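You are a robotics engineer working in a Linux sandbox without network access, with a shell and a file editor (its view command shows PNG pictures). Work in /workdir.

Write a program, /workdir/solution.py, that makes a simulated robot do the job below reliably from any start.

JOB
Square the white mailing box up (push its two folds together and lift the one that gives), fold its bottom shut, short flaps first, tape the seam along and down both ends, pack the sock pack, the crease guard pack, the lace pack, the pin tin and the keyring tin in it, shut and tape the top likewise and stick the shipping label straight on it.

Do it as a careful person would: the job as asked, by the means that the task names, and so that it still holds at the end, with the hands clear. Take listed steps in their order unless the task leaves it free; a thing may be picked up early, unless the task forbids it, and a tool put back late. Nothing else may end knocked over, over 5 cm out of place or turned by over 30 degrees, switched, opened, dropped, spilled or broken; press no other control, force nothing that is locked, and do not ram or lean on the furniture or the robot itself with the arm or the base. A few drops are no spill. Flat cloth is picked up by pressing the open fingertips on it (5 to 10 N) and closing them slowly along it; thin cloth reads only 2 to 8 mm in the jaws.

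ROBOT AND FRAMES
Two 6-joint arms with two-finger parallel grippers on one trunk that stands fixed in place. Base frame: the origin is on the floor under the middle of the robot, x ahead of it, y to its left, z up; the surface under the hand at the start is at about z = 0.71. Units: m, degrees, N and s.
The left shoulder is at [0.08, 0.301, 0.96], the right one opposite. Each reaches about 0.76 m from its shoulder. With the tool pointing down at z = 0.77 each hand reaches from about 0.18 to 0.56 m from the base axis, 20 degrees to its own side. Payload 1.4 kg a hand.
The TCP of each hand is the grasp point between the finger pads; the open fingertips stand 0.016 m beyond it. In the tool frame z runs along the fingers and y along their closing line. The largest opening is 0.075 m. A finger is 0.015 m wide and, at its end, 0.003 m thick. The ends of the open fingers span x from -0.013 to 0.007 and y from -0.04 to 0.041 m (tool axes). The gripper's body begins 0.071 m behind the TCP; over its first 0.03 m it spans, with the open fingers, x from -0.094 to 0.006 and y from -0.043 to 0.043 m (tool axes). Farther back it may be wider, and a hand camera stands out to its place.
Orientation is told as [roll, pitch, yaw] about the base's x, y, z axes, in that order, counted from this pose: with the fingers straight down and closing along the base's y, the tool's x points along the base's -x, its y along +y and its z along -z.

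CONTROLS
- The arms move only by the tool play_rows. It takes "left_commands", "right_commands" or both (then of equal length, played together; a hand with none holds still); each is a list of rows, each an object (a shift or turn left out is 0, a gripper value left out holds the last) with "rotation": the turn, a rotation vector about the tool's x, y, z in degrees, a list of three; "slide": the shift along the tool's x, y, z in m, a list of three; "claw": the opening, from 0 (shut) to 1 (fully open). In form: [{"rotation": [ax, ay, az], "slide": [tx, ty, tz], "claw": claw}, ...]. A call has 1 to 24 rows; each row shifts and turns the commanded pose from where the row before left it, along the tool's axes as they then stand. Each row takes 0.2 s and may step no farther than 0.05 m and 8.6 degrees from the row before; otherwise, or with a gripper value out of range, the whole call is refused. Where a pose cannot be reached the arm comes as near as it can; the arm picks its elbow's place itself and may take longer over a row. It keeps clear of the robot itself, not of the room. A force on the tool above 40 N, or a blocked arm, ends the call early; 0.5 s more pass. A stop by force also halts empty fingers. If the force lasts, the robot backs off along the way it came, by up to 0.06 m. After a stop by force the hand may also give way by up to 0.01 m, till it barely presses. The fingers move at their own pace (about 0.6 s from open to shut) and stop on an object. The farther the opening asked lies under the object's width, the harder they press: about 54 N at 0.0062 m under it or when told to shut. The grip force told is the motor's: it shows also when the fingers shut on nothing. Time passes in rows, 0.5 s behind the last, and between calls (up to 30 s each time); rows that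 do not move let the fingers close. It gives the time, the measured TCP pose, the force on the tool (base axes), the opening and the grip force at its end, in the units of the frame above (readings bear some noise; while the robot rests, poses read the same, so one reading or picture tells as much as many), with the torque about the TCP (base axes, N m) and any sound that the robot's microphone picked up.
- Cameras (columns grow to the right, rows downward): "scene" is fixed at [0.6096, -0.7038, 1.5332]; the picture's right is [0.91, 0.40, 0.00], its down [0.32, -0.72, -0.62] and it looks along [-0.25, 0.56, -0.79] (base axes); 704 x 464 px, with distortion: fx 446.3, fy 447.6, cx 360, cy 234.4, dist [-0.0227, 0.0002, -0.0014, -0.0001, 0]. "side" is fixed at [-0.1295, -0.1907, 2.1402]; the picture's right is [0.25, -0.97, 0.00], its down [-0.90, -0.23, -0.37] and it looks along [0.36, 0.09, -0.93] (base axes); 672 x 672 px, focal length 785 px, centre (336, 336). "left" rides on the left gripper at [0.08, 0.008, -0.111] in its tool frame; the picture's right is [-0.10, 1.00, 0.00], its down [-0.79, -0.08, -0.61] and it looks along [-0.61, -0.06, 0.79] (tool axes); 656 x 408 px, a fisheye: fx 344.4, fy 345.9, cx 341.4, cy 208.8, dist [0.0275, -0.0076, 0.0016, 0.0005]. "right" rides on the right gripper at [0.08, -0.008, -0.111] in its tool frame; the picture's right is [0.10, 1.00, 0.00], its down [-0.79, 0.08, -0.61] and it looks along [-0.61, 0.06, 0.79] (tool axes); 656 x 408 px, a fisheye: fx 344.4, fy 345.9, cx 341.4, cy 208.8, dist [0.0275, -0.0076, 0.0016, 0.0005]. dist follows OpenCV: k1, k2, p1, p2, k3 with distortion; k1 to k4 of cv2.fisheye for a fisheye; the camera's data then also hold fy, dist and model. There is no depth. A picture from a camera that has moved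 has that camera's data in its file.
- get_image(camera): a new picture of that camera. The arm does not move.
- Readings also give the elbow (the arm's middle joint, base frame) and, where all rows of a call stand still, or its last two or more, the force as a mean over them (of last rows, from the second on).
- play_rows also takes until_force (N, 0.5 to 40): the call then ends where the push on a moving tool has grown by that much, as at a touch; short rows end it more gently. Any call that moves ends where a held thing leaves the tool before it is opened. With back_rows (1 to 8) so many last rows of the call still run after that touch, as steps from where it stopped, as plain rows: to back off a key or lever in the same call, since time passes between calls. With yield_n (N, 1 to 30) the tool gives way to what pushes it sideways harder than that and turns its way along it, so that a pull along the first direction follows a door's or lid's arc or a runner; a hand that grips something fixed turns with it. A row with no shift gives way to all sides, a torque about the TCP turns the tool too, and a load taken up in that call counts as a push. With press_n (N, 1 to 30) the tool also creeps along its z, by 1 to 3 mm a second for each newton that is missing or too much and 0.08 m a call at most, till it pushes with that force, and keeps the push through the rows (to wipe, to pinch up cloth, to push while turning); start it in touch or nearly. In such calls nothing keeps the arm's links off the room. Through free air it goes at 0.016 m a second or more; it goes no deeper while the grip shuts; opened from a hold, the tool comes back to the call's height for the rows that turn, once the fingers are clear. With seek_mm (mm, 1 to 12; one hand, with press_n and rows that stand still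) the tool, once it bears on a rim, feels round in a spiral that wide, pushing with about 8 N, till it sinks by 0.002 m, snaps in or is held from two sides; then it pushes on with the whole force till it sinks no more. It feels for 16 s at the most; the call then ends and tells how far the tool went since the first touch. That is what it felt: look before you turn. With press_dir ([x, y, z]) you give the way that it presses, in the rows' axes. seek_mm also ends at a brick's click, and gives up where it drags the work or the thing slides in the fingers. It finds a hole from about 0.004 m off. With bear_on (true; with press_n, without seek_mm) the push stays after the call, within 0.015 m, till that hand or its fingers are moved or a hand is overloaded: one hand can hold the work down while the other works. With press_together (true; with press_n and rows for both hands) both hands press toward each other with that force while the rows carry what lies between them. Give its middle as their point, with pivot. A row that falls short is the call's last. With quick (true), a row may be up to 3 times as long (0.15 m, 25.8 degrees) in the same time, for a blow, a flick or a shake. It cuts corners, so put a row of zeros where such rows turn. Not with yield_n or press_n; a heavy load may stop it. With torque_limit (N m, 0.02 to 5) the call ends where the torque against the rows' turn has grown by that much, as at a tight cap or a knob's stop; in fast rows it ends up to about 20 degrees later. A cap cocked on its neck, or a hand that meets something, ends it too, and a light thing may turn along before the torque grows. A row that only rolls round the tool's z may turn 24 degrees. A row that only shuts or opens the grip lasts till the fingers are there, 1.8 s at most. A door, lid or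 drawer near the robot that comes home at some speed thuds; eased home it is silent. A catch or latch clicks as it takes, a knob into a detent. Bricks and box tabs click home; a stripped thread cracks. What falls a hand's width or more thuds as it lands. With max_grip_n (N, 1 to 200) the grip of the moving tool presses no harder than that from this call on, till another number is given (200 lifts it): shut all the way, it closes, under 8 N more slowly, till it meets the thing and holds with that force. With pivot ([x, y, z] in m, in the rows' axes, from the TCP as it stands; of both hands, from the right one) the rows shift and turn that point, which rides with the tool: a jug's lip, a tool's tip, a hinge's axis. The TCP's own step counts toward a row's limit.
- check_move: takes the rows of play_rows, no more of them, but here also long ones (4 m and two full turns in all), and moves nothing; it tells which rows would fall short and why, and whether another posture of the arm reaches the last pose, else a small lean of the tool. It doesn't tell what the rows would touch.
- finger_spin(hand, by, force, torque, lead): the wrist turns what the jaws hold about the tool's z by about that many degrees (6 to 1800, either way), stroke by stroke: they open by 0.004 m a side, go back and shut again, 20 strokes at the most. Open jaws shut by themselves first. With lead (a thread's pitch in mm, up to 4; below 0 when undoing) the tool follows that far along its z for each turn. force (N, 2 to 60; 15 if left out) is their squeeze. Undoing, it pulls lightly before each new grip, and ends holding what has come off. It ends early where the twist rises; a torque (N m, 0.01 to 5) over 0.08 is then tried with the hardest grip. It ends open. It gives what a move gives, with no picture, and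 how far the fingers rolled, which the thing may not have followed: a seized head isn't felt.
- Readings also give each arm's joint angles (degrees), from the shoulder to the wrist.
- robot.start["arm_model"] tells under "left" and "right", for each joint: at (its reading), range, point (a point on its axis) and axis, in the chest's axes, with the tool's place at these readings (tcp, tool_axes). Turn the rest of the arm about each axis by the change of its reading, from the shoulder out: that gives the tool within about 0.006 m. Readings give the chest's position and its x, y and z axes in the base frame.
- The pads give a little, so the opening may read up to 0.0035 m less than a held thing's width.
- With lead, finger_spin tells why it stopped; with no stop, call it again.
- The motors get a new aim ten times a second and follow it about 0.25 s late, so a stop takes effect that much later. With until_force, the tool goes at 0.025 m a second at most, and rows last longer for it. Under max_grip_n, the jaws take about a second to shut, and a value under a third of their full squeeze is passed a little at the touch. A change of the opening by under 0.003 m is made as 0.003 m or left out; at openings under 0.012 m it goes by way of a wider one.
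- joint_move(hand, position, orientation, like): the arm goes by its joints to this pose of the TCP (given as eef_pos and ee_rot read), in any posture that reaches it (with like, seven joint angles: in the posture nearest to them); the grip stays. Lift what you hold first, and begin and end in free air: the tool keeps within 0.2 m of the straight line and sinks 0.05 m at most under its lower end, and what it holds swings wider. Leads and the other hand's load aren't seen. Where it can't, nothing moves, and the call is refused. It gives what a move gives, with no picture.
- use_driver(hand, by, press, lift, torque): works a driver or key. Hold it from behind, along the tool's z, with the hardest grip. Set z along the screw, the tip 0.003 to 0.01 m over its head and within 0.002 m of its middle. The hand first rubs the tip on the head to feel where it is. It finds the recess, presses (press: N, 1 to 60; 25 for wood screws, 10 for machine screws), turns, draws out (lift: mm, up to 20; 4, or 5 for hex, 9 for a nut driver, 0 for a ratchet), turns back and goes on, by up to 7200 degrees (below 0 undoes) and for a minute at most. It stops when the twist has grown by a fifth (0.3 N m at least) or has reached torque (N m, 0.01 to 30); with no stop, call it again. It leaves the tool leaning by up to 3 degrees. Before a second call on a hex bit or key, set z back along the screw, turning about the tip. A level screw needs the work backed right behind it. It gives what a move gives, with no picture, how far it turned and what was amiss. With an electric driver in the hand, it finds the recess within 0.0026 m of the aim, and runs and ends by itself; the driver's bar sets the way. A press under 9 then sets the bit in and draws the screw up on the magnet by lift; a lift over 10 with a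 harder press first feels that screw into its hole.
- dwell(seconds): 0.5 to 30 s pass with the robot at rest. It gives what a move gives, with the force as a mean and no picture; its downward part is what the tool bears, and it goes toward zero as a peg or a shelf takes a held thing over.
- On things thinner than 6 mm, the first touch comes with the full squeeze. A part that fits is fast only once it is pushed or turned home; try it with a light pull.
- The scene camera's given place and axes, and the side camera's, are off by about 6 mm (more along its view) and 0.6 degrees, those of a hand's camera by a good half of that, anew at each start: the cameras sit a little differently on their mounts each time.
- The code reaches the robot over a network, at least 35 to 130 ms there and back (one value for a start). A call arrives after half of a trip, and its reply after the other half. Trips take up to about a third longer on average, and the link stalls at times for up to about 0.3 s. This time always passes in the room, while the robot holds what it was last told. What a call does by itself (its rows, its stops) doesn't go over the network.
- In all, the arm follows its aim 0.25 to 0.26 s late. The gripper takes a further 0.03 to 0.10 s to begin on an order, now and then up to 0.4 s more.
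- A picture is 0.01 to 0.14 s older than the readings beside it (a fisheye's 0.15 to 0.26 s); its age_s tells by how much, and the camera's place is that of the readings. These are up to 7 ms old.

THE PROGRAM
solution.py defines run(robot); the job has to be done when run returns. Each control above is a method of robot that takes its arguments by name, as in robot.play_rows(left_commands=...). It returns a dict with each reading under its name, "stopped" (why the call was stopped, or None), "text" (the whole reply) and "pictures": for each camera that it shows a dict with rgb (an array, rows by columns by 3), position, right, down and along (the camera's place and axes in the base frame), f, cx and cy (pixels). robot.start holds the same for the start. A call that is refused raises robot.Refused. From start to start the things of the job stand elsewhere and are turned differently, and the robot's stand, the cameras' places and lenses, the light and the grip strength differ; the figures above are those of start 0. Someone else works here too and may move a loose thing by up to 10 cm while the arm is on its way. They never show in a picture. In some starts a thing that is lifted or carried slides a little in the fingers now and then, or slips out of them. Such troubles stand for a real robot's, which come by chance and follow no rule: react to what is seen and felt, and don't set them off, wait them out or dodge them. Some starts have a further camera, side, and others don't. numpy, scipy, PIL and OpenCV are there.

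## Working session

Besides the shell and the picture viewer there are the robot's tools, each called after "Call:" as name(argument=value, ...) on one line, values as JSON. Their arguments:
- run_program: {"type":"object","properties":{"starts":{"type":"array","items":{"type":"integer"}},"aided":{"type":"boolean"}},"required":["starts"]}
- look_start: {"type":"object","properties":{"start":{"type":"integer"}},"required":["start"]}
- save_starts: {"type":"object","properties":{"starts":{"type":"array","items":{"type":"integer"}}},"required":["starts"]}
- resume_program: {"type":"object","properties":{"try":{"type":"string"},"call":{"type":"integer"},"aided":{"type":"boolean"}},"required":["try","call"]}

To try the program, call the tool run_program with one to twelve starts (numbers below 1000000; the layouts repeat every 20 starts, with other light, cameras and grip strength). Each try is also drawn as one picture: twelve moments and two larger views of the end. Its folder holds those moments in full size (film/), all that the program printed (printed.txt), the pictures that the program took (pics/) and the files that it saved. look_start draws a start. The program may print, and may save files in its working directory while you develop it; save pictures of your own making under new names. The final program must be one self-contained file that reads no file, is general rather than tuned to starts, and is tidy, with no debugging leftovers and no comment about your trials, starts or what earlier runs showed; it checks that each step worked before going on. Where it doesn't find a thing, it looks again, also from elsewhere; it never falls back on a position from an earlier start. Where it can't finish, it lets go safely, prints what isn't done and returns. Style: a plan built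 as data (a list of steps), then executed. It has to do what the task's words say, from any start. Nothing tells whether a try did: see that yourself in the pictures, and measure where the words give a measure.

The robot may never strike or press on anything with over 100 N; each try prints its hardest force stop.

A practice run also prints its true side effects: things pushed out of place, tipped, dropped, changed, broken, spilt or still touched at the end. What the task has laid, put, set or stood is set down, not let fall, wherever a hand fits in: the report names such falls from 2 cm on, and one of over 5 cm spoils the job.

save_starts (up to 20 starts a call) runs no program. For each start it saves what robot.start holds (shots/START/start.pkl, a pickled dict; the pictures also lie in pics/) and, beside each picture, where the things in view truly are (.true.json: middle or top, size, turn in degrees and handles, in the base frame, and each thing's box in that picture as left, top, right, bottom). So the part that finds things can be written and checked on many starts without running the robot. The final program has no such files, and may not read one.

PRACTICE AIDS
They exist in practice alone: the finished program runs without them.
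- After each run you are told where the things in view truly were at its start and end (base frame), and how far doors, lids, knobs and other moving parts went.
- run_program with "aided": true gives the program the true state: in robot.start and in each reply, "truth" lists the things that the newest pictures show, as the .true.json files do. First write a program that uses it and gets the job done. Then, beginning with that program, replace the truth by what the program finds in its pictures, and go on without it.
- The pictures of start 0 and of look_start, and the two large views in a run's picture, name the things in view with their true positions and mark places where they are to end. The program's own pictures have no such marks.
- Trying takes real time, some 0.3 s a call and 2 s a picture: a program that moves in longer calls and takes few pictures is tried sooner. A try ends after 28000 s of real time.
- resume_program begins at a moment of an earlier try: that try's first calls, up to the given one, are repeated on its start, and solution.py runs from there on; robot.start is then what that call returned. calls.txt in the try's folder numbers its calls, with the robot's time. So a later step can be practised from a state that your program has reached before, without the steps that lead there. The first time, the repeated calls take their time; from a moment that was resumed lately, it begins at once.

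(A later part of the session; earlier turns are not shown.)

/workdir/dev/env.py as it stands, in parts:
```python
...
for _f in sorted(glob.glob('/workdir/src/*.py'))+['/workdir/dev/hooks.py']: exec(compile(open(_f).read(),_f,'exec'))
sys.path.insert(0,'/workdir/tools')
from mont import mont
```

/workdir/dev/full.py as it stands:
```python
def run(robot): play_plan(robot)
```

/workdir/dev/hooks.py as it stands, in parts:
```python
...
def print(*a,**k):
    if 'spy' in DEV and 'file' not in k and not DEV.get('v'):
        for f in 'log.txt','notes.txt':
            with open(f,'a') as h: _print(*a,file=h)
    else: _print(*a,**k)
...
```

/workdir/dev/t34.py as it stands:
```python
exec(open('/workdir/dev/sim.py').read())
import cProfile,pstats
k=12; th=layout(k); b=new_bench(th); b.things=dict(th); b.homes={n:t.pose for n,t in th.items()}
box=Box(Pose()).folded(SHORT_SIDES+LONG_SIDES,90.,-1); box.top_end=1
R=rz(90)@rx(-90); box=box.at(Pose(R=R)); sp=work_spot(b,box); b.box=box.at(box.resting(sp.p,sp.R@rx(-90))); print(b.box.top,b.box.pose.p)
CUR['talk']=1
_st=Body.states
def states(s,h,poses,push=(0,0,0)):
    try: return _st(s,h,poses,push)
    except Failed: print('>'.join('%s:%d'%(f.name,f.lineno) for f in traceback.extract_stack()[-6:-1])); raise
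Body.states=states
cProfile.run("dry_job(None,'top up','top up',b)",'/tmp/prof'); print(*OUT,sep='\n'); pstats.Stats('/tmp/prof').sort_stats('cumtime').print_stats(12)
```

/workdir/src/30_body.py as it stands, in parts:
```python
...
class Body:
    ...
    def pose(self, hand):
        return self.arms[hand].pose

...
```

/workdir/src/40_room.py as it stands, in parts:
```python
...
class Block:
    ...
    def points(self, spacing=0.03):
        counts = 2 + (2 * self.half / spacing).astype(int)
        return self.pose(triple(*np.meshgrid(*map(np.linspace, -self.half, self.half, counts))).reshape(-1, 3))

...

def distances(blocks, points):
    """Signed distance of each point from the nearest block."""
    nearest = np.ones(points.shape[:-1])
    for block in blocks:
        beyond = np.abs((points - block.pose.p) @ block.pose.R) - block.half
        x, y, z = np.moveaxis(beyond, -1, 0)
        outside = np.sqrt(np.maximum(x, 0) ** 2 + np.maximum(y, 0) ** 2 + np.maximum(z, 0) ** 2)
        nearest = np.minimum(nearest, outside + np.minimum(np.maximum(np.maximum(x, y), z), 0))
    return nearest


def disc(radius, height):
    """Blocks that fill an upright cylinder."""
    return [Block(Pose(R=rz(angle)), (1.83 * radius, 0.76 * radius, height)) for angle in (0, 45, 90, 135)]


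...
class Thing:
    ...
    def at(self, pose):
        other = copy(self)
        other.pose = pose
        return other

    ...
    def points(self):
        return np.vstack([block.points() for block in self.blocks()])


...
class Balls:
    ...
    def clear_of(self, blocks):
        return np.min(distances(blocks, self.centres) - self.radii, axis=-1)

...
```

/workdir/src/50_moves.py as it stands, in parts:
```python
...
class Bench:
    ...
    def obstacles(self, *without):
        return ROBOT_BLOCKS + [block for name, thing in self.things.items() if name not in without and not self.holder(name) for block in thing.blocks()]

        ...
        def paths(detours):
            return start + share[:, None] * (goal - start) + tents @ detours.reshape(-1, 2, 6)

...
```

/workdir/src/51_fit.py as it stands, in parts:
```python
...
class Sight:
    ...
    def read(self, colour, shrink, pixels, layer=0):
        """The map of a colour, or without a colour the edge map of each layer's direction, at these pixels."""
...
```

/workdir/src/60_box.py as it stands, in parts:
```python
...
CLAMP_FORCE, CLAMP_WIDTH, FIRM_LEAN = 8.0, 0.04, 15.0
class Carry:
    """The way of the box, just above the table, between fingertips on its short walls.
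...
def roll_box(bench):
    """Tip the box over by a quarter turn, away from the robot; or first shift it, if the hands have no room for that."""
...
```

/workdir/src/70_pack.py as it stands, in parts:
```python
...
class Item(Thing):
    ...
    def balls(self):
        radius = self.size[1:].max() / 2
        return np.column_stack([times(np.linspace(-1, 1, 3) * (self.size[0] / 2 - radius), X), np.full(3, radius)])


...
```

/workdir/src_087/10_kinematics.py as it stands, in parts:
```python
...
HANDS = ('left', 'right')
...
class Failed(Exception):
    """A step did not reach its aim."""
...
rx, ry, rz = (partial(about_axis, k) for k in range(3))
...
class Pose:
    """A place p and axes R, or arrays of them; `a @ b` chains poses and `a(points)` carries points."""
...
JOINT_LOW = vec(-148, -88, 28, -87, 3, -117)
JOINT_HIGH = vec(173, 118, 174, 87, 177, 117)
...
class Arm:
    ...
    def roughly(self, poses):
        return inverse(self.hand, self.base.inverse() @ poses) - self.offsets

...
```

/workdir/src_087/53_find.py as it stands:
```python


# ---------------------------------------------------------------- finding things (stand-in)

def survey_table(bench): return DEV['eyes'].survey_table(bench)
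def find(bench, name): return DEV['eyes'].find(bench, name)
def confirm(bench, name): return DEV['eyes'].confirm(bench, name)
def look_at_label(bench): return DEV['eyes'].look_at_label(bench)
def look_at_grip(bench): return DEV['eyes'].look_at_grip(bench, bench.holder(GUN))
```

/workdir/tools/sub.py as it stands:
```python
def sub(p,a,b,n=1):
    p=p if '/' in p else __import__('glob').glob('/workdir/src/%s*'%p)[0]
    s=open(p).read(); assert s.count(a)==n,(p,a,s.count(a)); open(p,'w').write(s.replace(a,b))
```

```bash
cd /workdir; python3 - <<'E'
import sys; sys.path.insert(0,'/workdir/tools')
from sub import sub
s=open('/workdir/src/40_room.py').read(); a=s.index('def distances'); b=s.index('def disc')
s=s[:a]+'''def distances(blocks, points, most=0.11):
    """Signed distance of each point from the nearest block, as far as it is below `most`."""
    columns = np.ascontiguousarray(points.reshape(-1, 3).T, np.float32)
    nearest = np.full(columns.shape[1], most)
    for block in blocks:
        place, extent = np.float32([block.pose.p, np.abs(block.pose.R) @ block.half + most])
        near = np.flatnonzero(np.abs(columns[2] - place[2]) < extent[2])
        for k in 1, 0:
            near = near[np.abs(columns[k, near] - place[k]) < extent[k]]
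        beyond = np.abs(block.pose.R.T @ (columns[:, near] - place[:, None])) - block.half[:, None]
        nearest[near] = np.minimum(nearest[near], np.sqrt(np.sum(np.maximum(beyond, 0) ** 2, axis=0)) + np.minimum(beyond.max(axis=0), 0))
    return nearest.reshape(points.shape[:-1])


'''+s[b:]
open('/workdir/src/40_room.py','w').write(s)
E
cat >> dev/t34.py <<'E'
_run=Carry.run
def show(c,b):
    for h in HANDS:
        q=b.body.arms[h].roughly(c.paths[h]); m=np.minimum(q-JOINT_LOW,JOINT_HIGH-q); print(h,c.margin,'joint',m.min(0).round(),'at',m.min(1).argmin(),len(q), 'blocks',b.balls(h,q,CLAMP_WIDTH).clear_of(b.obstacles('box')).min().round(3))
    raise Failed('x')
Carry.run=show
box=b.box
for dx,dy,yaw in (0,0,0),(0,-.02,0),(0,.02,0),(0,0,-5),(0,0,5),(.015,0,0):
    b.box=box.at(Pose(box.pose.p+(dx,dy,0),rz(yaw)@box.pose.R)); print(dx,dy,yaw)
    with suppress(Failed): roll_box(b)
E
python3 dev/t34.py | cut -c1-150 | grep -v '^$' | tail -32; sed -n '/^JOINT_LOW/,+3p' src/10*
```

```text
   List reduced from 494 to 12 due to restriction <12>
   ncalls  tottime  percall  cumtime  percall filename:lineno(function)
        1    0.000    0.000    6.521    6.521 {built-in method builtins.exec}
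        1    0.000    0.000    6.521    6.521 <string>:1(<module>)
        1    0.000    0.000    6.521    6.521 <string>:95(dry_job)
        1    0.000    0.000    6.521    6.521 /workdir/src/90_plan.py:54(achieve)
       14    0.016    0.001    5.974    0.427 /workdir/src/40_room.py:266(search)
        4    0.001    0.000    4.826    1.207 /workdir/src/50_moves.py:94(travel)
        8    0.001    0.000    4.710    0.589 /workdir/src/50_moves.py:62(route)
       56    0.008    0.000    4.675    0.083 /workdir/src/50_moves.py:78(score)
       64    0.014    0.000    4.658    0.073 /workdir/src/50_moves.py:71(room)
        2    0.000    0.000    3.444    1.722 /workdir/src/53_find.py:207(look_at_box)
        2    0.000    0.000    3.444    1.722 /workdir/src/53_find.py:142(find)
        2    0.000    0.000    3.437    1.718 /workdir/src/53_find.py:117(look_toward)
0 0 0
left -0.3312430780772343 joint [145.  73.   8.  31.   9.  19.] at 1 34 blocks 0.015
right -0.3312430780772343 joint [146.  55.  29.  -3.   6.  18.] at 30 34 blocks -0.003
0 -0.02 0
left 0.9606184709288758 joint [146.  71.  66.   8.   9.  21.] at 9 10 blocks 0.045
right 0.9606184709288758 joint [143.  73.  64.   8.  10.  13.] at 0 10 blocks 0.017
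0 0.02 0
left 0.9377308565464636 joint [138.  64.  57.  13.  13.  34.] at 0 10 blocks 0.015
right 0.9377308565464636 joint [145.  85.  11.  10.   8.  19.] at 0 10 blocks 0.018
0 0 -5
left 0.9525245826946671 joint [142.  60.  57.   8.  13.  34.] at 0 10 blocks 0.019
right 0.9525245826946671 joint [146.  71.  57.   9.   9.  20.] at 9 10 blocks 0.016
0 0 5
left 0.9279174460664116 joint [141.  64.  48.  14.  10.  20.] at 1 10 blocks 0.015
right 0.9279174460664116 joint [146.  72.  60.   8.   9.  11.] at 0 10 blocks 0.016
0.015 0 0
left -0.327231943864236 joint [145.  73.  12.  35.  10.  19.] at 30 34 blocks 0.015
right -0.327231943864236 joint [145.  55.  33.  -3.  10.  16.] at 30 34 blocks -0.003
JOINT_LOW = vec(-148, -88, 28, -87, 3, -117)
JOINT_HIGH = vec(173, 118, 174, 87, 177, 117)
JOINT_PACE = vec(5, 4, 4, 7, 7, 7)
JOINT_LAG = vec(0, 0, 0, 1.2, 1.2, 1.2)
```

```bash
cd /workdir && wc -l src/* dev/hooks.py dev/full.py && cat src/60_box.py
```

```text
   285 src/10_kinematics.py
   206 src/20_cameras.py
   215 src/30_body.py
   277 src/40_room.py
   171 src/50_moves.py
   107 src/51_fit.py
    48 src/52_sight.py
   238 src/53_find.py
     9 src/54_shapes.py
   213 src/55_square.py
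   148 src/60_box.py
   152 src/62_flaps.py
   197 src/65_tape.py
   162 src/70_pack.py
    76 src/75_label.py
    96 src/90_plan.py
   185 dev/hooks.py
     1 dev/full.py
  2786 total


# ---------------------------------------------------------------- turning the box over

CLAMP_FORCE, CLAMP_WIDTH, FIRM_LEAN = 8.0, 0.04, 15.0


class Carry:
    """The way of the box, just above the table, between fingertips on its short walls.

    It comes down `tilted` on an edge, and from there it twists between the fingertips to its goal while the wrists stay up."""

    def __init__(self, bench, tilted, goal, most_lean=FIRM_LEAN):
        start, self.most_lean = bench.box.pose, most_lean
        distance, angle = start.gap(tilted)
        self.share = np.r_[0, 0, np.linspace(0, 1, 4 * int(max(angle / 9, distance / 0.03, 1)) + 1), 1, 1, 1]
        steps = [bench.box.resting(step.p, step.R) for step in map(partial(start.toward, tilted), self.share[:-2])] + [goal] * 2
        self.poses = stacked(steps)
        self.poses.p[2:-3, 2] += 0.012
        self.inward, self.paths, self.margin = {}, {}, 1.0
        for hand in HANDS:
            self.plan(bench, hand, np.clip(start.R[2].round() + tilted.R[2].round(), -1, 1))

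    def plan(self, bench, hand, up):
        """The fingertips bear high up on the wall. They carry weight only while they stand nearly square to it."""
        poses, share = self.poses, self.share
        end = np.sign(poses[0].axis(0)[1]) * SIDE[hand]
        inward = self.inward[hand] = -end * poses.axis(0)
        spots = poses((end * (LENGTH / 2 + CARD), 0.05 * up[1], 0))
        spots[[0, -1]] -= 0.018 * inward[[0, -1]]
        frames = poses.R.copy()
        frames[-2:] = turn(0.7 * poses[-3].gap(poses[-1])[1] * cross(Z, inward[-1])) @ frames[-3]
        blocks, own = bench.obstacles('box'), bench.box.at(Pose()).blocks()

        def tools(rows, at=slice(None)):
            spin, first, bulge, last = rows.T[..., None]
            lean = first + (last - first) * share[at] + 4 * bulge * share[at] * (1 - share[at])
            R = frames[at] @ rx(spin) @ ry(np.clip(lean, -self.most_lean, self.most_lean) - 90 * end)
            rise = up[2] * (0.039 - (CLAMP_WIDTH / 2 + 0.003) * np.abs(sin(spin)) - 0.008 * np.abs(cos(spin)))
            return touching(spots[at] + times(rise, poses[at].axis(2)), inward[at], R, CLAMP_WIDTH)

        def score(rows, at=np.r_[0, 1, 4:len(share) - 4:4, -3, -2, -1]):
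            q = bench.body.arms[hand].roughly(tools(rows, at))
            balls = bench.balls(hand, q, CLAMP_WIDTH)
            margins = joint_margin(q) / 8, balls.clear_of(blocks) / 0.015, balls.without_tips().seen_from(poses[at]).clear_of(own) / 0.008
            slant = np.maximum(np.abs(rows[:, 1:]).max(axis=1) - FIRM_LEAN, 0)
            return np.minimum(np.min(margins, axis=(0, 2)), 1) - np.abs(np.diff(q, axis=1)).max(axis=(1, 2)) / 300 - slant / 15

        span = vec(180, self.most_lean, 8, self.most_lean)
        best, margin = search(score, -span, span, count=200)
        note('clamp', hand, best.round(), margin) #DEV
        self.paths[hand], self.margin = tools(best[None])[0], min(self.margin, margin)

    def run(self, bench):
        if self.margin < -0.6 - (self.most_lean - FIRM_LEAN) / 15:
            raise Failed('the hands cannot clamp the box where it is')
        body = bench.body

        def tools(at):
            return {hand: path[at] for hand, path in self.paths.items()}

        def pushes(at, force, lift):
            return {hand: force * inward[at] + lift * Z for hand, inward in self.inward.items()}

        bench.travel(tools(0), claw=CLAMP_WIDTH)
        confirm(bench, 'box')
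        body.settle(HANDS)
        body.move(tools(1), step=0.007)
        body.move(tools(1), pushes(1, CLAMP_FORCE, 0.55), rest=2)
        body.must(body.follow(tools(slice(2, -2)), pushes(slice(2, -2), CLAMP_FORCE, 0.55), rest=1))
        body.move(tools(-2), pushes(-2, CLAMP_FORCE / 2, -1), step=0.007)
        body.withdraw(pushes(-1, -0.018, 0))
        bench.box = bench.box.at(self.poses[-1]).upright()


def work_spot(bench, box):
    """Where the box stands best when it is this way up, as the pose of its footprint."""
    edge, leaflet = bench.things['table'].pose.p[0], bench.things['leaflet'].pose.p[0]
    left, right = (bench.things[name].points()[:, 1] for name in BOARDS)
    x = min(max(0.365, edge + 0.105), leaflet - (0.15 if box.top[0] > 0.7 else 0.11))
    on_its_head = box.top[2] < -0.7
    y = np.clip(np.clip(0, right.max() + 0.135, left.min() - 0.135), -0.075 if on_its_head else -0.045, 0.01)
    return Pose((x, y, TABLE), rz(90 + 2.5 * on_its_head + heading(vec(x - 0.06, y)) / 3))


def can_be_led(box):
    return box.pose.R[2, 2] > 0.7 and all(abs(box.flaps[side, 1]) < 15 for side in SHORT_SIDES + LONG_SIDES)


def box_is_placed(bench):
    """Before a step is tried again, the box has to stand more exactly."""
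    box, slack = bench.box, 0.6 if bench.attempt else 1
    if can_be_led(box):
        return is_near(box.pose, work_spot(bench, box), 0.02 * slack, 6 * slack) and abs(box.corner - 90) < 6
    return is_near(box.pose, work_spot(bench, box), 0.026 * slack, 8 * slack)


def lead_box(bench, goal):
    """Pinch both upper short flaps, and so bring the open box to its goal and back into square."""
    body, box = bench.body, bench.box
    steps = [box.pose, *straight(box.pose, goal, 0.012, 3, least=5)]
    boxes = [box.at(step).sheared(corner) for step, corner in zip(steps, np.linspace(box.corner, 90 + (90 - box.corner) / 5, len(steps)))]
    paths = {}
    for hand, side in zip(HANDS, SHORT_SIDES):
        edges = stacked([state.flap(side, 1) @ Pose((FLAP - 0.008) * Z) for state in boxes])
        way = edges[[0, 0, -1, -1]].shifted(times(vec(0.035, 0, 0, 0.035), Z))
        axes = bench.posture(hand, lambda axes: way @ Pose(R=axes), [boxes[0], boxes[-1]], axes_from(-Z, -side[0] * X), (60, 0, 0), 0.04)
        paths[hand] = edges @ Pose(R=axes)
    starts, ends = ({hand: path[at] for hand, path in paths.items()} for at in (0, -1))
    bench.travel({hand: start.shifted(0.035 * Z) for hand, start in starts.items()}, claw=0.045)
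    confirm(bench, 'box')
    body.move(starts, step=0.012)
    body.grip(HANDS, 0, 30)
    body.move({hand: start.shifted(0.012 * Z) for hand, start in starts.items()}, step=0.006)
    body.must(body.follow({hand: path.shifted(0.012 * Z) for hand, path in paths.items()}, rest=2))
    body.insist(ends)
    body.move({hand: body.goal(hand).shifted(-0.012 * Z) for hand in HANDS}, step=0.005, rest=1)
    body.move(ends, step=0.005)
    body.grip(HANDS, 0.03)
    body.move({hand: end.shifted(0.035 * Z) for hand, end in ends.items()}, step=0.015)
    bench.box = boxes[-1].sheared(90.0)


def shift_box(bench):
    spot, start = work_spot(bench, bench.box), bench.box.pose
    goal = bench.box.resting(spot.p, spot.R @ rz(-heading(start.axis(0))) @ start.R)
    if can_be_led(bench.box):
        lead_box(bench, goal)
    elif bench.box.top[2] > 0.7 and flaps_are_past(SHORT_SIDES, 50, bench):
        press_seam(bench, HANDS, 0.11, 9)
        draw_along(bench, goal, 9)
    else:
        Carry(bench, goal, goal, 30).run(bench)


def roll_box(bench):
    """Tip the box over by a quarter turn, away from the robot; or first shift it, if the hands have no room for that."""
    start = bench.box.pose
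    rolled = rx(90) @ rz(-heading(start.axis(0))) @ start.R
    spot = work_spot(bench, bench.box.at(Pose(R=rz(90) @ rolled)))
    goal = bench.box.resting(spot.p, spot.R @ rolled)
    depth = WIDTH / 2 + CARD if abs(rolled[2, 2]) > 0.7 else HEIGHT / 2 + FLAP
    tilted = goal.turned(turn(-(8 if goal.p[2] > start.p[2] else 20) * spot.axis(0)), spot(depth * Y))
    carry = Carry(bench, tilted, goal)
    if carry.margin > 0.1 or box_is_placed(bench):
        carry.run(bench)
    else:
        shift_box(bench)
```

```bash
cd /workdir && cat dev/t34.py && cat dev/t33.py && df -h /workdir | tail -1
```

```text
exec(open('/workdir/dev/sim.py').read())
import cProfile,pstats
k=12; th=layout(k); b=new_bench(th); b.things=dict(th); b.homes={n:t.pose for n,t in th.items()}
box=Box(Pose()).folded(SHORT_SIDES+LONG_SIDES,90.,-1); box.top_end=1
R=rz(90)@rx(-90); box=box.at(Pose(R=R)); sp=work_spot(b,box); b.box=box.at(box.resting(sp.p,sp.R@rx(-90))); print(b.box.top,b.box.pose.p)
CUR['talk']=1
_st=Body.states
def states(s,h,poses,push=(0,0,0)):
    try: return _st(s,h,poses,push)
    except Failed: print('>'.join('%s:%d'%(f.name,f.lineno) for f in traceback.extract_stack()[-6:-1])); raise
Body.states=states
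cProfile.run("dry_job(None,'top up','top up',b)",'/tmp/prof'); print(*OUT,sep='\n'); pstats.Stats('/tmp/prof').sort_stats('cumtime').print_stats(12)
_run=Carry.run
def show(c,b):
    for h in HANDS:
        q=b.body.arms[h].roughly(c.paths[h]); m=np.minimum(q-JOINT_LOW,JOINT_HIGH-q); print(h,c.margin,'joint',m.min(0).round(),'at',m.min(1).argmin(),len(q), 'blocks',b.balls(h,q,CLAMP_WIDTH).clear_of(b.obstacles('box')).min().round(3))
    raise Failed('x')
Carry.run=show
box=b.box
for dx,dy,yaw in (0,0,0),(0,-.02,0),(0,.02,0),(0,0,-5),(0,0,5),(.015,0,0):
    b.box=box.at(Pose(box.pose.p+(dx,dy,0),rz(yaw)@box.pose.R)); print(dx,dy,yaw)
    with suppress(Failed): roll_box(b)
exec(open('/workdir/dev/sim.py').read())
for k in map(int,sys.argv[1:]):
    dry_job(layout(k)); print(k,' || '.join(o.strip()[:110] for o in OUT if o.startswith(('NO','STOP')) or 'apart' in o),flush=True)
pickle.dump(CUR['views'],open('/tmp/v_%s.pkl'%sys.argv[1],'wb'))
/dev/vda        252G   13G   70G  15% /
```

```bash
cd /workdir && cat src/53_find.py src/52_sight.py src/90_plan.py
```

```text
# ---------------------------------------------------------------- finding things

SEAM = np.arange(-END - 0.03, END + 0.031, 0.005)


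def reach(x=0.0, y=0.0, z=0.0, turn_x=0.0, turn_y=0.0, turn_z=0.0, corner=0.0):
    return vec(x, y, z, turn_x, turn_y, turn_z, corner)


def refine(sights, thing, blocks, within, frame=None):
    thing = fit(sights, thing, blocks, MEDIUM, np.minimum(within, reach(0.02, 0.02, 0.015, 6, 6, 8, 10)), frame)
    return fit(sights, thing, blocks, FINE, np.minimum(within, reach(0.006, 0.006, 0.006, 2, 2, 2, 3)), frame, 100)


class Finding(NamedTuple):
    """A thing as some pictures show it, its score, and the weight of all that is in view of it."""
    thing: Thing
    score: float
    weight: float

    @property
    def sure(self):
        return self.weight > 20 and self.score > self.thing.least_quality * self.weight


def judge(sights, thing, blocks):
    return Finding(thing, *Match(sights, thing, blocks, FINE).verdict())


def locate(sights, guesses, blocks, distance):
    """The best of some guesses, each fitted within a distance; the earlier ones are favoured."""
    found = []
    for guess in guesses:
        within = reach(distance, distance, turn_z=guess.turning, corner=12 * isinstance(guess, Box))
        rough = fit(sights, guess, blocks, COARSE, within, count=int(100 + 2500 * distance))
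        rough = fit(sights, rough, blocks, COARSE, np.minimum(within, reach(0.04, 0.04, turn_z=20, corner=10)), count=80)
        found.append(judge(sights, refine(sights, rough, blocks, within), blocks))
    note('locate', *(round(one.score) for one in found), verbose=1) #DEV
    return found[np.argmax([one.score * (1 - 0.15 * (k > 0) - 0.02 * k) for k, one in enumerate(found)])]


def take_stock(sights):
    """All things, each searched for on its side of the table or round its board."""
    things = {}

    def seek(name, shape, pose, distance):
        found = locate(sights, [shape.at(pose)], [], distance)
        note('stock', name, *found[1:], verbose=1) #DEV
        if not found.sure:
            raise Failed(f'the {name} is not to be seen')
        things[name] = found.thing
        return vec(*found.thing.pose.p[:2], TABLE + BOARD)

    seek('box', Box(Pose(), FLAT), lying(0.38, -0.05, 90), 0.22)
    seek('leaflet', LEAFLET_SHAPE, Pose((0.56, 0, TABLE)), 0.22)
    middle = seek(BOARDS[0], board(0.25, 0.3), Pose((0.4, 0.33, TABLE + BOARD / 2)), 0.2)
    for name, goods in GOODS.items():
        seek(name, Item(goods), Pose(middle + goods.size[2] / 2 * Z), 0.17)
    middle = seek(BOARDS[1], board(0.29, 0.35), Pose((0.42, -0.45, TABLE + BOARD / 2)), 0.2)
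    seek(GUN, GUN_SHAPE, Pose(middle + 0.029 * Z), 0.17)
    seek(FEEDER, FEEDER_SHAPE, Pose(middle + 0.075 * Z), 0.17)
    edge = np.median([things[name].points()[:, 0].min() for name in ('box', *BOARDS)]) - 0.03
    return {**things, 'table': TABLE_SHAPE.at(Pose((edge, 0, TABLE)))}


def survey_table(bench):
    sights = [Sight(view) for view in survey(bench.body)]
    bench.things = take_stock(sights)
    survey_note(bench, sights) #DEV
    bench.homes = {name: thing.pose for name, thing in bench.things.items()}


def shares(sights, points, normals, blocks, picture):
    """For each group of points on a face, the highest mean that any sight's `picture` has there; -1 if none has them well in view."""
    best = np.full(len(points), -1.0)
    for sight in sights:
        pixels = sight.view.project(points)
        seen = (sample(sight.view.free, pixels) > 0.9) & sight.shows(points.reshape(-1, 3), blocks).reshape(points.shape[:2])
        mean = np.sum(sample(picture(sight), pixels) * seen, axis=1) / np.maximum(seen.sum(axis=1), 1)
        facing = dot(unit(sight.view.pose.p - points[:, 0]), normals)
        best = np.maximum(best, np.where((seen.mean(axis=1) > 0.6) & (facing > 0.25), mean, -1))
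    return best


def tape_along(sights, box, blocks):
    """How much tape shows at the places of SEAM, which runs on down both ends."""
    spots = triple(np.clip(SEAM, -END, END)[:, None], np.linspace(-0.01, 0.01, 5), DECK - np.maximum(np.abs(SEAM[:, None]) - END, 0))
    normals = np.where(np.abs(SEAM[:, None]) < END, Z, times(np.sign(SEAM), box.pose.axis(0)))
    return shares(sights, box.pose(spots * 1.02), normals, blocks + box.blocks(), lambda sight: sight.tint('orange'))


def fit_flaps(sights, box, blocks):
    """The box with the angles of its upper flaps. A hidden flap stays as it is thought to be."""
    for side in LONG_SIDES + SHORT_SIDES:
        thought = best = box.flaps[side, 1]
        for shrink, angles in (MEDIUM, lambda: np.r_[thought, -24:103:6]), (FINE, lambda: best + np.arange(-4, 5, 2)):
            best = max(angles(), key=lambda angle: Match(sights, box.folded([side], angle), blocks, shrink).verdict()[0] - 0.12 * abs(angle - thought))
        box = box.folded([side], float(best))
    return box


def read_box(sights, box, blocks):
    """The box with its flaps, which are shut if tape lies on the seam, and then its place once more."""
    if box.pose.R[2, 2] > 0.7:
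        shut = box.folded(SHORT_SIDES + LONG_SIDES, 90.0)
        taped = box.flaps[FAR, 1] > 40 and np.sum(tape_along(sights, shut, blocks)[np.abs(SEAM) < END] > 0.7) > 8
        box = shut if taped else fit_flaps(sights, box, blocks)
    return judge(sights, refine(sights, box, blocks, reach(0.008, 0.008, 0.004 * (len(sights) > 1), turn_z=3, corner=4)), blocks)


def look_into_box(bench, shift=0):
    return look_over(bench, bench.box.pose(patch(LENGTH, WIDTH) - 0.03 * Z), {'left': (160 - shift, 90 - abs(shift) / 2)})


def look_toward(bench, name, shift):
    """Pictures of a thing's supposed place, from the usual directions or from some degrees beside them."""
    thing = bench.things[name]
    if name == 'box':
        azimuth, elevations = (112, (32, 38)) if flaps_are_past(LONG_SIDES, 75, bench) else (125, (40, 58))
        directions = {hand: (SIDE[hand] * (azimuth + shift), above + shift / 2) for hand, above in zip(HANDS, elevations) if not bench.loads[hand]}
        return look_over(bench, thing.points(), directions)
    if name in GOODS and is_packed(name, bench):
        return look_into_box(bench, shift)
    hand = 'left' if thing.pose.p[1] > (-0.12 if name in GOODS else 0.12) else 'right'
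    return look_over(bench, thing.points(), {hand: (SIDE[hand] * (165 - shift), 66)})


def overview(bench):
    """Pictures of the whole table, as far as the hands can take them."""
    sights, table = [], bench.things['table'].pose
    for hand, y in ('right', -0.45), ('right', -0.1), ('left', 0.35), ('left', 0.05):
        with suppress(Failed):
            bench.retire([OTHER[hand]])
            sights += look_over(bench, table(patch(0.36, 0.36) + (0.16, y, 0)), {hand: (160 * SIDE[hand], 75)})
    with suppress(Failed):
        sights += look_into_box(bench)
    return sights + glance(bench, ['scene'])


def find(bench, name, tipped=False):
    """Look at a thing where it is thought to be; failing that, search the table and look from another side. Gives the last pictures."""
    for shift in 0, 20, -20:
        thought, blocks, found = bench.things[name], bench.obstacles(name), None
        guesses = thought.tippings() if tipped else thought.guesses()
        with suppress(Failed):
            sights = look_toward(bench, name, shift)
            found = locate(sights, guesses, blocks, 0.11)
            found = read_box(sights, found.thing, blocks) if name == 'box' else found
            found_note(bench, name, sights, found) #DEV
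        if found and found.sure:
            bench.things[name] = found.thing
            if thought.pose.gap(found.thing.pose)[0] < 0.06 or shift < 0:
                return sights
        elif shift >= 0:
            seeds = [guess.at(Pose((0.38, y, guess.pose.p[2]), guess.pose.R)) for guess in guesses for y in (0, 0.38, -0.38)]
            wide = overview(bench) #DEV
            found = locate(wide, seeds, blocks, 0.24)
            found_note(bench, name, wide, found, 'wide') #DEV
            bench.things[name] = found.thing if found.sure else thought
    raise Failed(f'the {name} is not to be found')


def confirm(bench, name):
    """With the hands at the ready, make sure that a thing is still in its place."""
    bench.body.stay(HANDS, rest=1)
    sights, thought, blocks = glance(bench), bench.things[name], bench.obstacles(name)
    here = judge(sights, refine(sights, thought, blocks, reach(0.02, 0.02, turn_z=thought.turning)), blocks)
    around = locate(sights, [thought], blocks, 0.11)
    found = around if around.score > max(1.25 * here.score, here.score + 10) else here
    shift = np.linalg.norm(found.thing.pose.p - thought.pose.p)
    twist = abs(wrap(heading(found.thing.pose.axis(0)) - heading(thought.pose.axis(0)), 180))
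    confirm_note(bench, name, sights, here, around) #DEV
    if found.sure and max(shift / 0.01, twist / 5) > 1 + bench.attempt / 3:
        bench.things[name] = found.thing
        raise Failed(f'the {name} has been moved')
    if not found.sure and found.weight > 60 and bench.attempt == 0:
        raise Failed(f'the {name} is not where it was')


def look_at_grip(bench):
    """See with both cameras how the gun has slid and turned between the pads."""
    hand = bench.holder(GUN)
    bench.keep_hold(hand)
    body, load, other = bench.body, bench.loads[hand], OTHER[hand]
    gun = GUN_SHAPE.at(body.pose(hand) @ load.grip.inverse())
    sights = look_over(bench, gun.points(), {other: (105 * SIDE[other], 30)}, GUN) + glance(bench, [hand], GUN)
    gun, blocks, within = gun.at(body.pose(hand) @ load.grip.inverse()), bench.obstacles(), reach(0.025, z=0.025, turn_y=30)
    found = judge(sights, refine(sights, fit(sights, gun, blocks, COARSE, within, body.pose(hand)), blocks, within, body.pose(hand)), blocks)
    grip_note(bench, hand, sights, gun, found) #DEV
    if found.sure:
        bench.load(hand, load._replace(grip=found.thing.pose.inverse() @ body.pose(hand)))


def taped_halves(bench, sights):
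    """The halves of the upper seam, each with its end, on which the pictures show tape and no bare stretch."""
    if bench.box.pose.R[2, 2] < 0.7 or not flaps_are_past(LONG_SIDES, 75, bench):
        return set()
    tape = tape_along(sights, bench.box, bench.obstacles('box'))
    bare = np.convolve((0 <= tape) & (tape < 0.4), np.ones(3), 'same') == 3
    note('tape', ''.join('?' if t < 0 else str(int(t * 9.9)) for t in tape[::-1])) #DEV
    halves = {'left': SEAM > -STRIP_STARTS['right'], 'right': SEAM <= -STRIP_STARTS['right']}
    return {hand for hand, half in halves.items() if not bare[half].any() and np.mean(tape[half] > 0.4) > 0.3}


def look_at_box(bench, tipped=False):
    bench.taped = taped_halves(bench, find(bench, 'box', tipped))


def look_at_gun(bench):
    if not bench.holder(GUN):
        find(bench, GUN)


def look_at_item(name, bench):
    if bench.holder(name):
        put_item_back(bench)
    find(bench, name)


def look_at_feeder(bench):
    """The label is not in the hand if the feeder still shows it."""
    spots = bench.things[FEEDER].pose(patch(0.06, 0.05) + 0.015 * X)
    pale = shares(glance(bench), spots[None], Z, [], lambda sight: sight.tint('pale'))[0]
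    note('feeder', pale) #DEV
    if pale > 0.5:
        bench.load('right', None)


def look_at_label(bench):
    """The label is on the box if its print shows there."""
    if not bench.holder('label'):
        sights = find(bench, 'box')
        spots = (bench.box.pose @ LABEL_PLACE)(patch(LABEL_LENGTH, 0.04, 40) - 0.008 * Y + 0.002 * Z)
        print_ = shares(sights, spots[None], Z, [], lambda sight: np.float32(cv2.morphologyEx(sight.rgb[..., 0], cv2.MORPH_BLACKHAT, np.ones((7, 7))) > 0.15))[0]
        note('print', print_) #DEV
        bench.labelled = print_ > 0.03


# ---------------------------------------------------------------- looking at things

def viewpoint(bench, hand, points, azimuth, elevation, others):
    """A free pose from which the hand's camera sees most of the points, from about this direction."""
    arm, lens, blocks = bench.body.arms[hand], bench.body.lenses[hand], bench.obstacles()
    centre = (points.min(axis=0) + points.max(axis=0)) / 2
    distance = 0.14 + 1.2 * np.linalg.norm(points - centre, axis=1).max()

    def cameras(rows):
        around, above, farther, roll, across, down = np.moveaxis(rows, -1, 0)
        back = rz(azimuth + around) @ ry(-elevation - above)
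        return Pose(centre + times(distance + farther, back[..., 0]), back @ ry(-90) @ rz(roll) @ ry(across) @ rx(down))

    def score(rows):
        camera = cameras(rows[:, None])
        q = arm.roughly(camera[:, 0] @ arm.mount.inverse())
        balls = bench.balls(hand, q, 0.075)
        room = np.min([joint_margin(q) / 8, balls.clear_of(blocks) / 0.045, balls.apart_from(others) / 0.06], axis=0)
        seen = sample(lens.free, lens.pixels(camera.inverse()(points))).mean(axis=1)
        return 2 * np.minimum(room, 1) + seen - np.abs(rows[:, :3]) @ vec(0.004, 0.006, 1.5) - np.abs(q - arm.goal).max(axis=1) / 1000

    high = vec(50, 25, 0.08, 180, 35, 25)
    best, quality = search(score, -high, high, count=200)
    note('viewpoint', hand, best.round(2), quality, verbose=1) #DEV
    if quality < 1:
        raise Failed(f'the {hand} hand finds no place to look from')
    return cameras(best) @ arm.mount.inverse()


def look_over(bench, points, directions, held=None):
    """Bring hands to where they see the points from their directions (azimuth, elevation), and take pictures."""
    points, targets = points[::1 + len(points) // 60], {}
    standing = {hand: bench.balls(hand) for hand in HANDS}
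    for hand, direction in directions.items():
        other = OTHER[hand]
        idle = bench.balls(other, bench.body.arms[other].roughly(placed(other, *REST)))
        targets[hand] = viewpoint(bench, hand, points, *direction, idle if other in directions and other not in targets else standing[other])
        standing[hand] = bench.balls(hand, bench.body.arms[hand].roughly(targets[hand]))
    bench.travel(targets, claw=0.075, rest=3)
    return glance(bench, directions, held)


def glance(bench, cameras=HANDS, held=None):
    """Pictures in which the arms and their loads hide things, but for the held thing that is looked at."""
    arms = [arm_balls(arm, arm.goal, arm.width) if bench.holder(held) == hand else bench.balls(hand) for hand, arm in bench.body.arms.items()]
    return [Sight(bench.body.look(name), arms) for name in cameras]


# ---------------------------------------------------------------- the plan

class Step(NamedTuple):
    """An aim, the action that reaches it, the look that follows, the test of what was seen, and what must hold before."""
    aim: str
    act: Callable
    look: Callable
    reached: Callable
    needs: tuple = ()
    tries: int = 4


GUN_HOME = Step('put the tape gun back', return_gun, look_at_gun, gun_is_home)
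IN_PLACE = Step('set the box on the work spot', shift_box, look_at_box, box_is_placed, (GUN_HOME,))
FLAT_IN_PLACE = Step('draw the flat box to the work spot', drag_flat_box, look_at_box, flat_box_is_placed)
SQUARE = Step('square the box up', square_box, look_at_box, box_is_square, (FLAT_IN_PLACE,), tries=7)
LABEL_READY = Step('take the label', take_label, look_at_feeder, lambda bench: bench.holder('label'))


def turning(aim, reached, *needs):
    return Step(aim, roll_box, partial(look_at_box, tipped=True), reached, needs, tries=6)


def taping_half(end, hand):
    gun = Step(f'take the tape gun in the {hand} hand', partial(fetch_gun, TAPING[hand]), look_at_gun, partial(gun_is_held, TAPING[hand]))
    return Step(f'tape the {hand} half of the {end} seam', partial(tape_half, hand), look_at_box, lambda bench: hand in bench.taped, (IN_PLACE, gun))


def taping_steps(end):
    long_flaps = Step(f'fold the long {end} flaps', fold_long_flaps, look_at_box, partial(flaps_are_past, LONG_SIDES, 42), (IN_PLACE,))
    halves = taping_half(end, 'left'), taping_half(end, 'right')
    return [long_flaps, Step(f'tape the whole {end} seam', Bench.retire, look_at_box, lambda bench: len(bench.taped) == 2, (*halves, GUN_HOME), tries=3)]


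PLAN = [
    Step('find the things on the table', survey_table, lambda bench: None, lambda bench: bench.homes, tries=2),
    SQUARE,
    turning('turn the box bottom up', lambda bench: bench.box.top[2] < -0.9, SQUARE),
    Step('fold the short bottom flaps', partial(fold_short_flaps, OVER_BEND), look_at_box, partial(flaps_are_past, SHORT_SIDES, 84), (IN_PLACE,)),
    *taping_steps('bottom'),
    turning('tip the box on its side', lambda bench: bench.box.top[2] > -0.5),
    turning('turn the box top up', lambda bench: bench.box.top[2] > 0.9),
    *(Step(f'pack the {name}', partial(pack, name), partial(look_at_item, name), partial(is_packed, name), (IN_PLACE,), tries=5) for name in GOODS),
    Step('fold the short top flaps', partial(fold_short_flaps, 105.0), look_at_box,
         lambda bench: flaps_are_past([LEFT], 84, bench) and flaps_are_past([RIGHT], 50, bench), (IN_PLACE,)),
    Step('tuck the far flap over the short ones', tuck_far_flap, look_at_box, partial(flaps_are_past, [FAR], 20), (IN_PLACE,)),
    *taping_steps('top'),
    Step('stick the label on', stick_label, look_at_label, lambda bench: bench.labelled, (IN_PLACE, LABEL_READY), tries=3),
]


def achieve(bench, step):
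    """Act and look until the step's aim is seen to be reached."""
    for attempt in range(step.tries):
        if step.reached(bench):
            return
        for need in step.needs:
            bench.attempt = attempt
            achieve(bench, need)
        bench.attempt = attempt
        begin(bench, step.aim) #DEV
        try:
            step.act(bench)
        except Failed as trouble:
            print(f'{step.aim}: {trouble}')
            bench.back_off()
        step.look(bench)
    if not step.reached(bench):
        raise Failed(f'could not {step.aim}')


def clear_hands(bench):
    """Set down what the hands still hold, and take them away from the work."""
    for attempt in range(2):
        with suppress(Failed):
            if attempt:
                bench.back_off()
            if bench.holder(GUN):
                return_gun(bench)
            if bench.loads['left']:
                put_item_back(bench)
            bench.retire()
            return


def run(robot):
    bench = Bench(Body(robot))
    for done, step in enumerate(PLAN):
        try:
            achieve(bench, step)
        except (Failed, robot.Refused) as trouble:
            print(f'Stopped: {trouble}. Not done: {"; ".join(rest.aim for rest in PLAN[done:])}.')
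            break
    clear_hands(bench)
```

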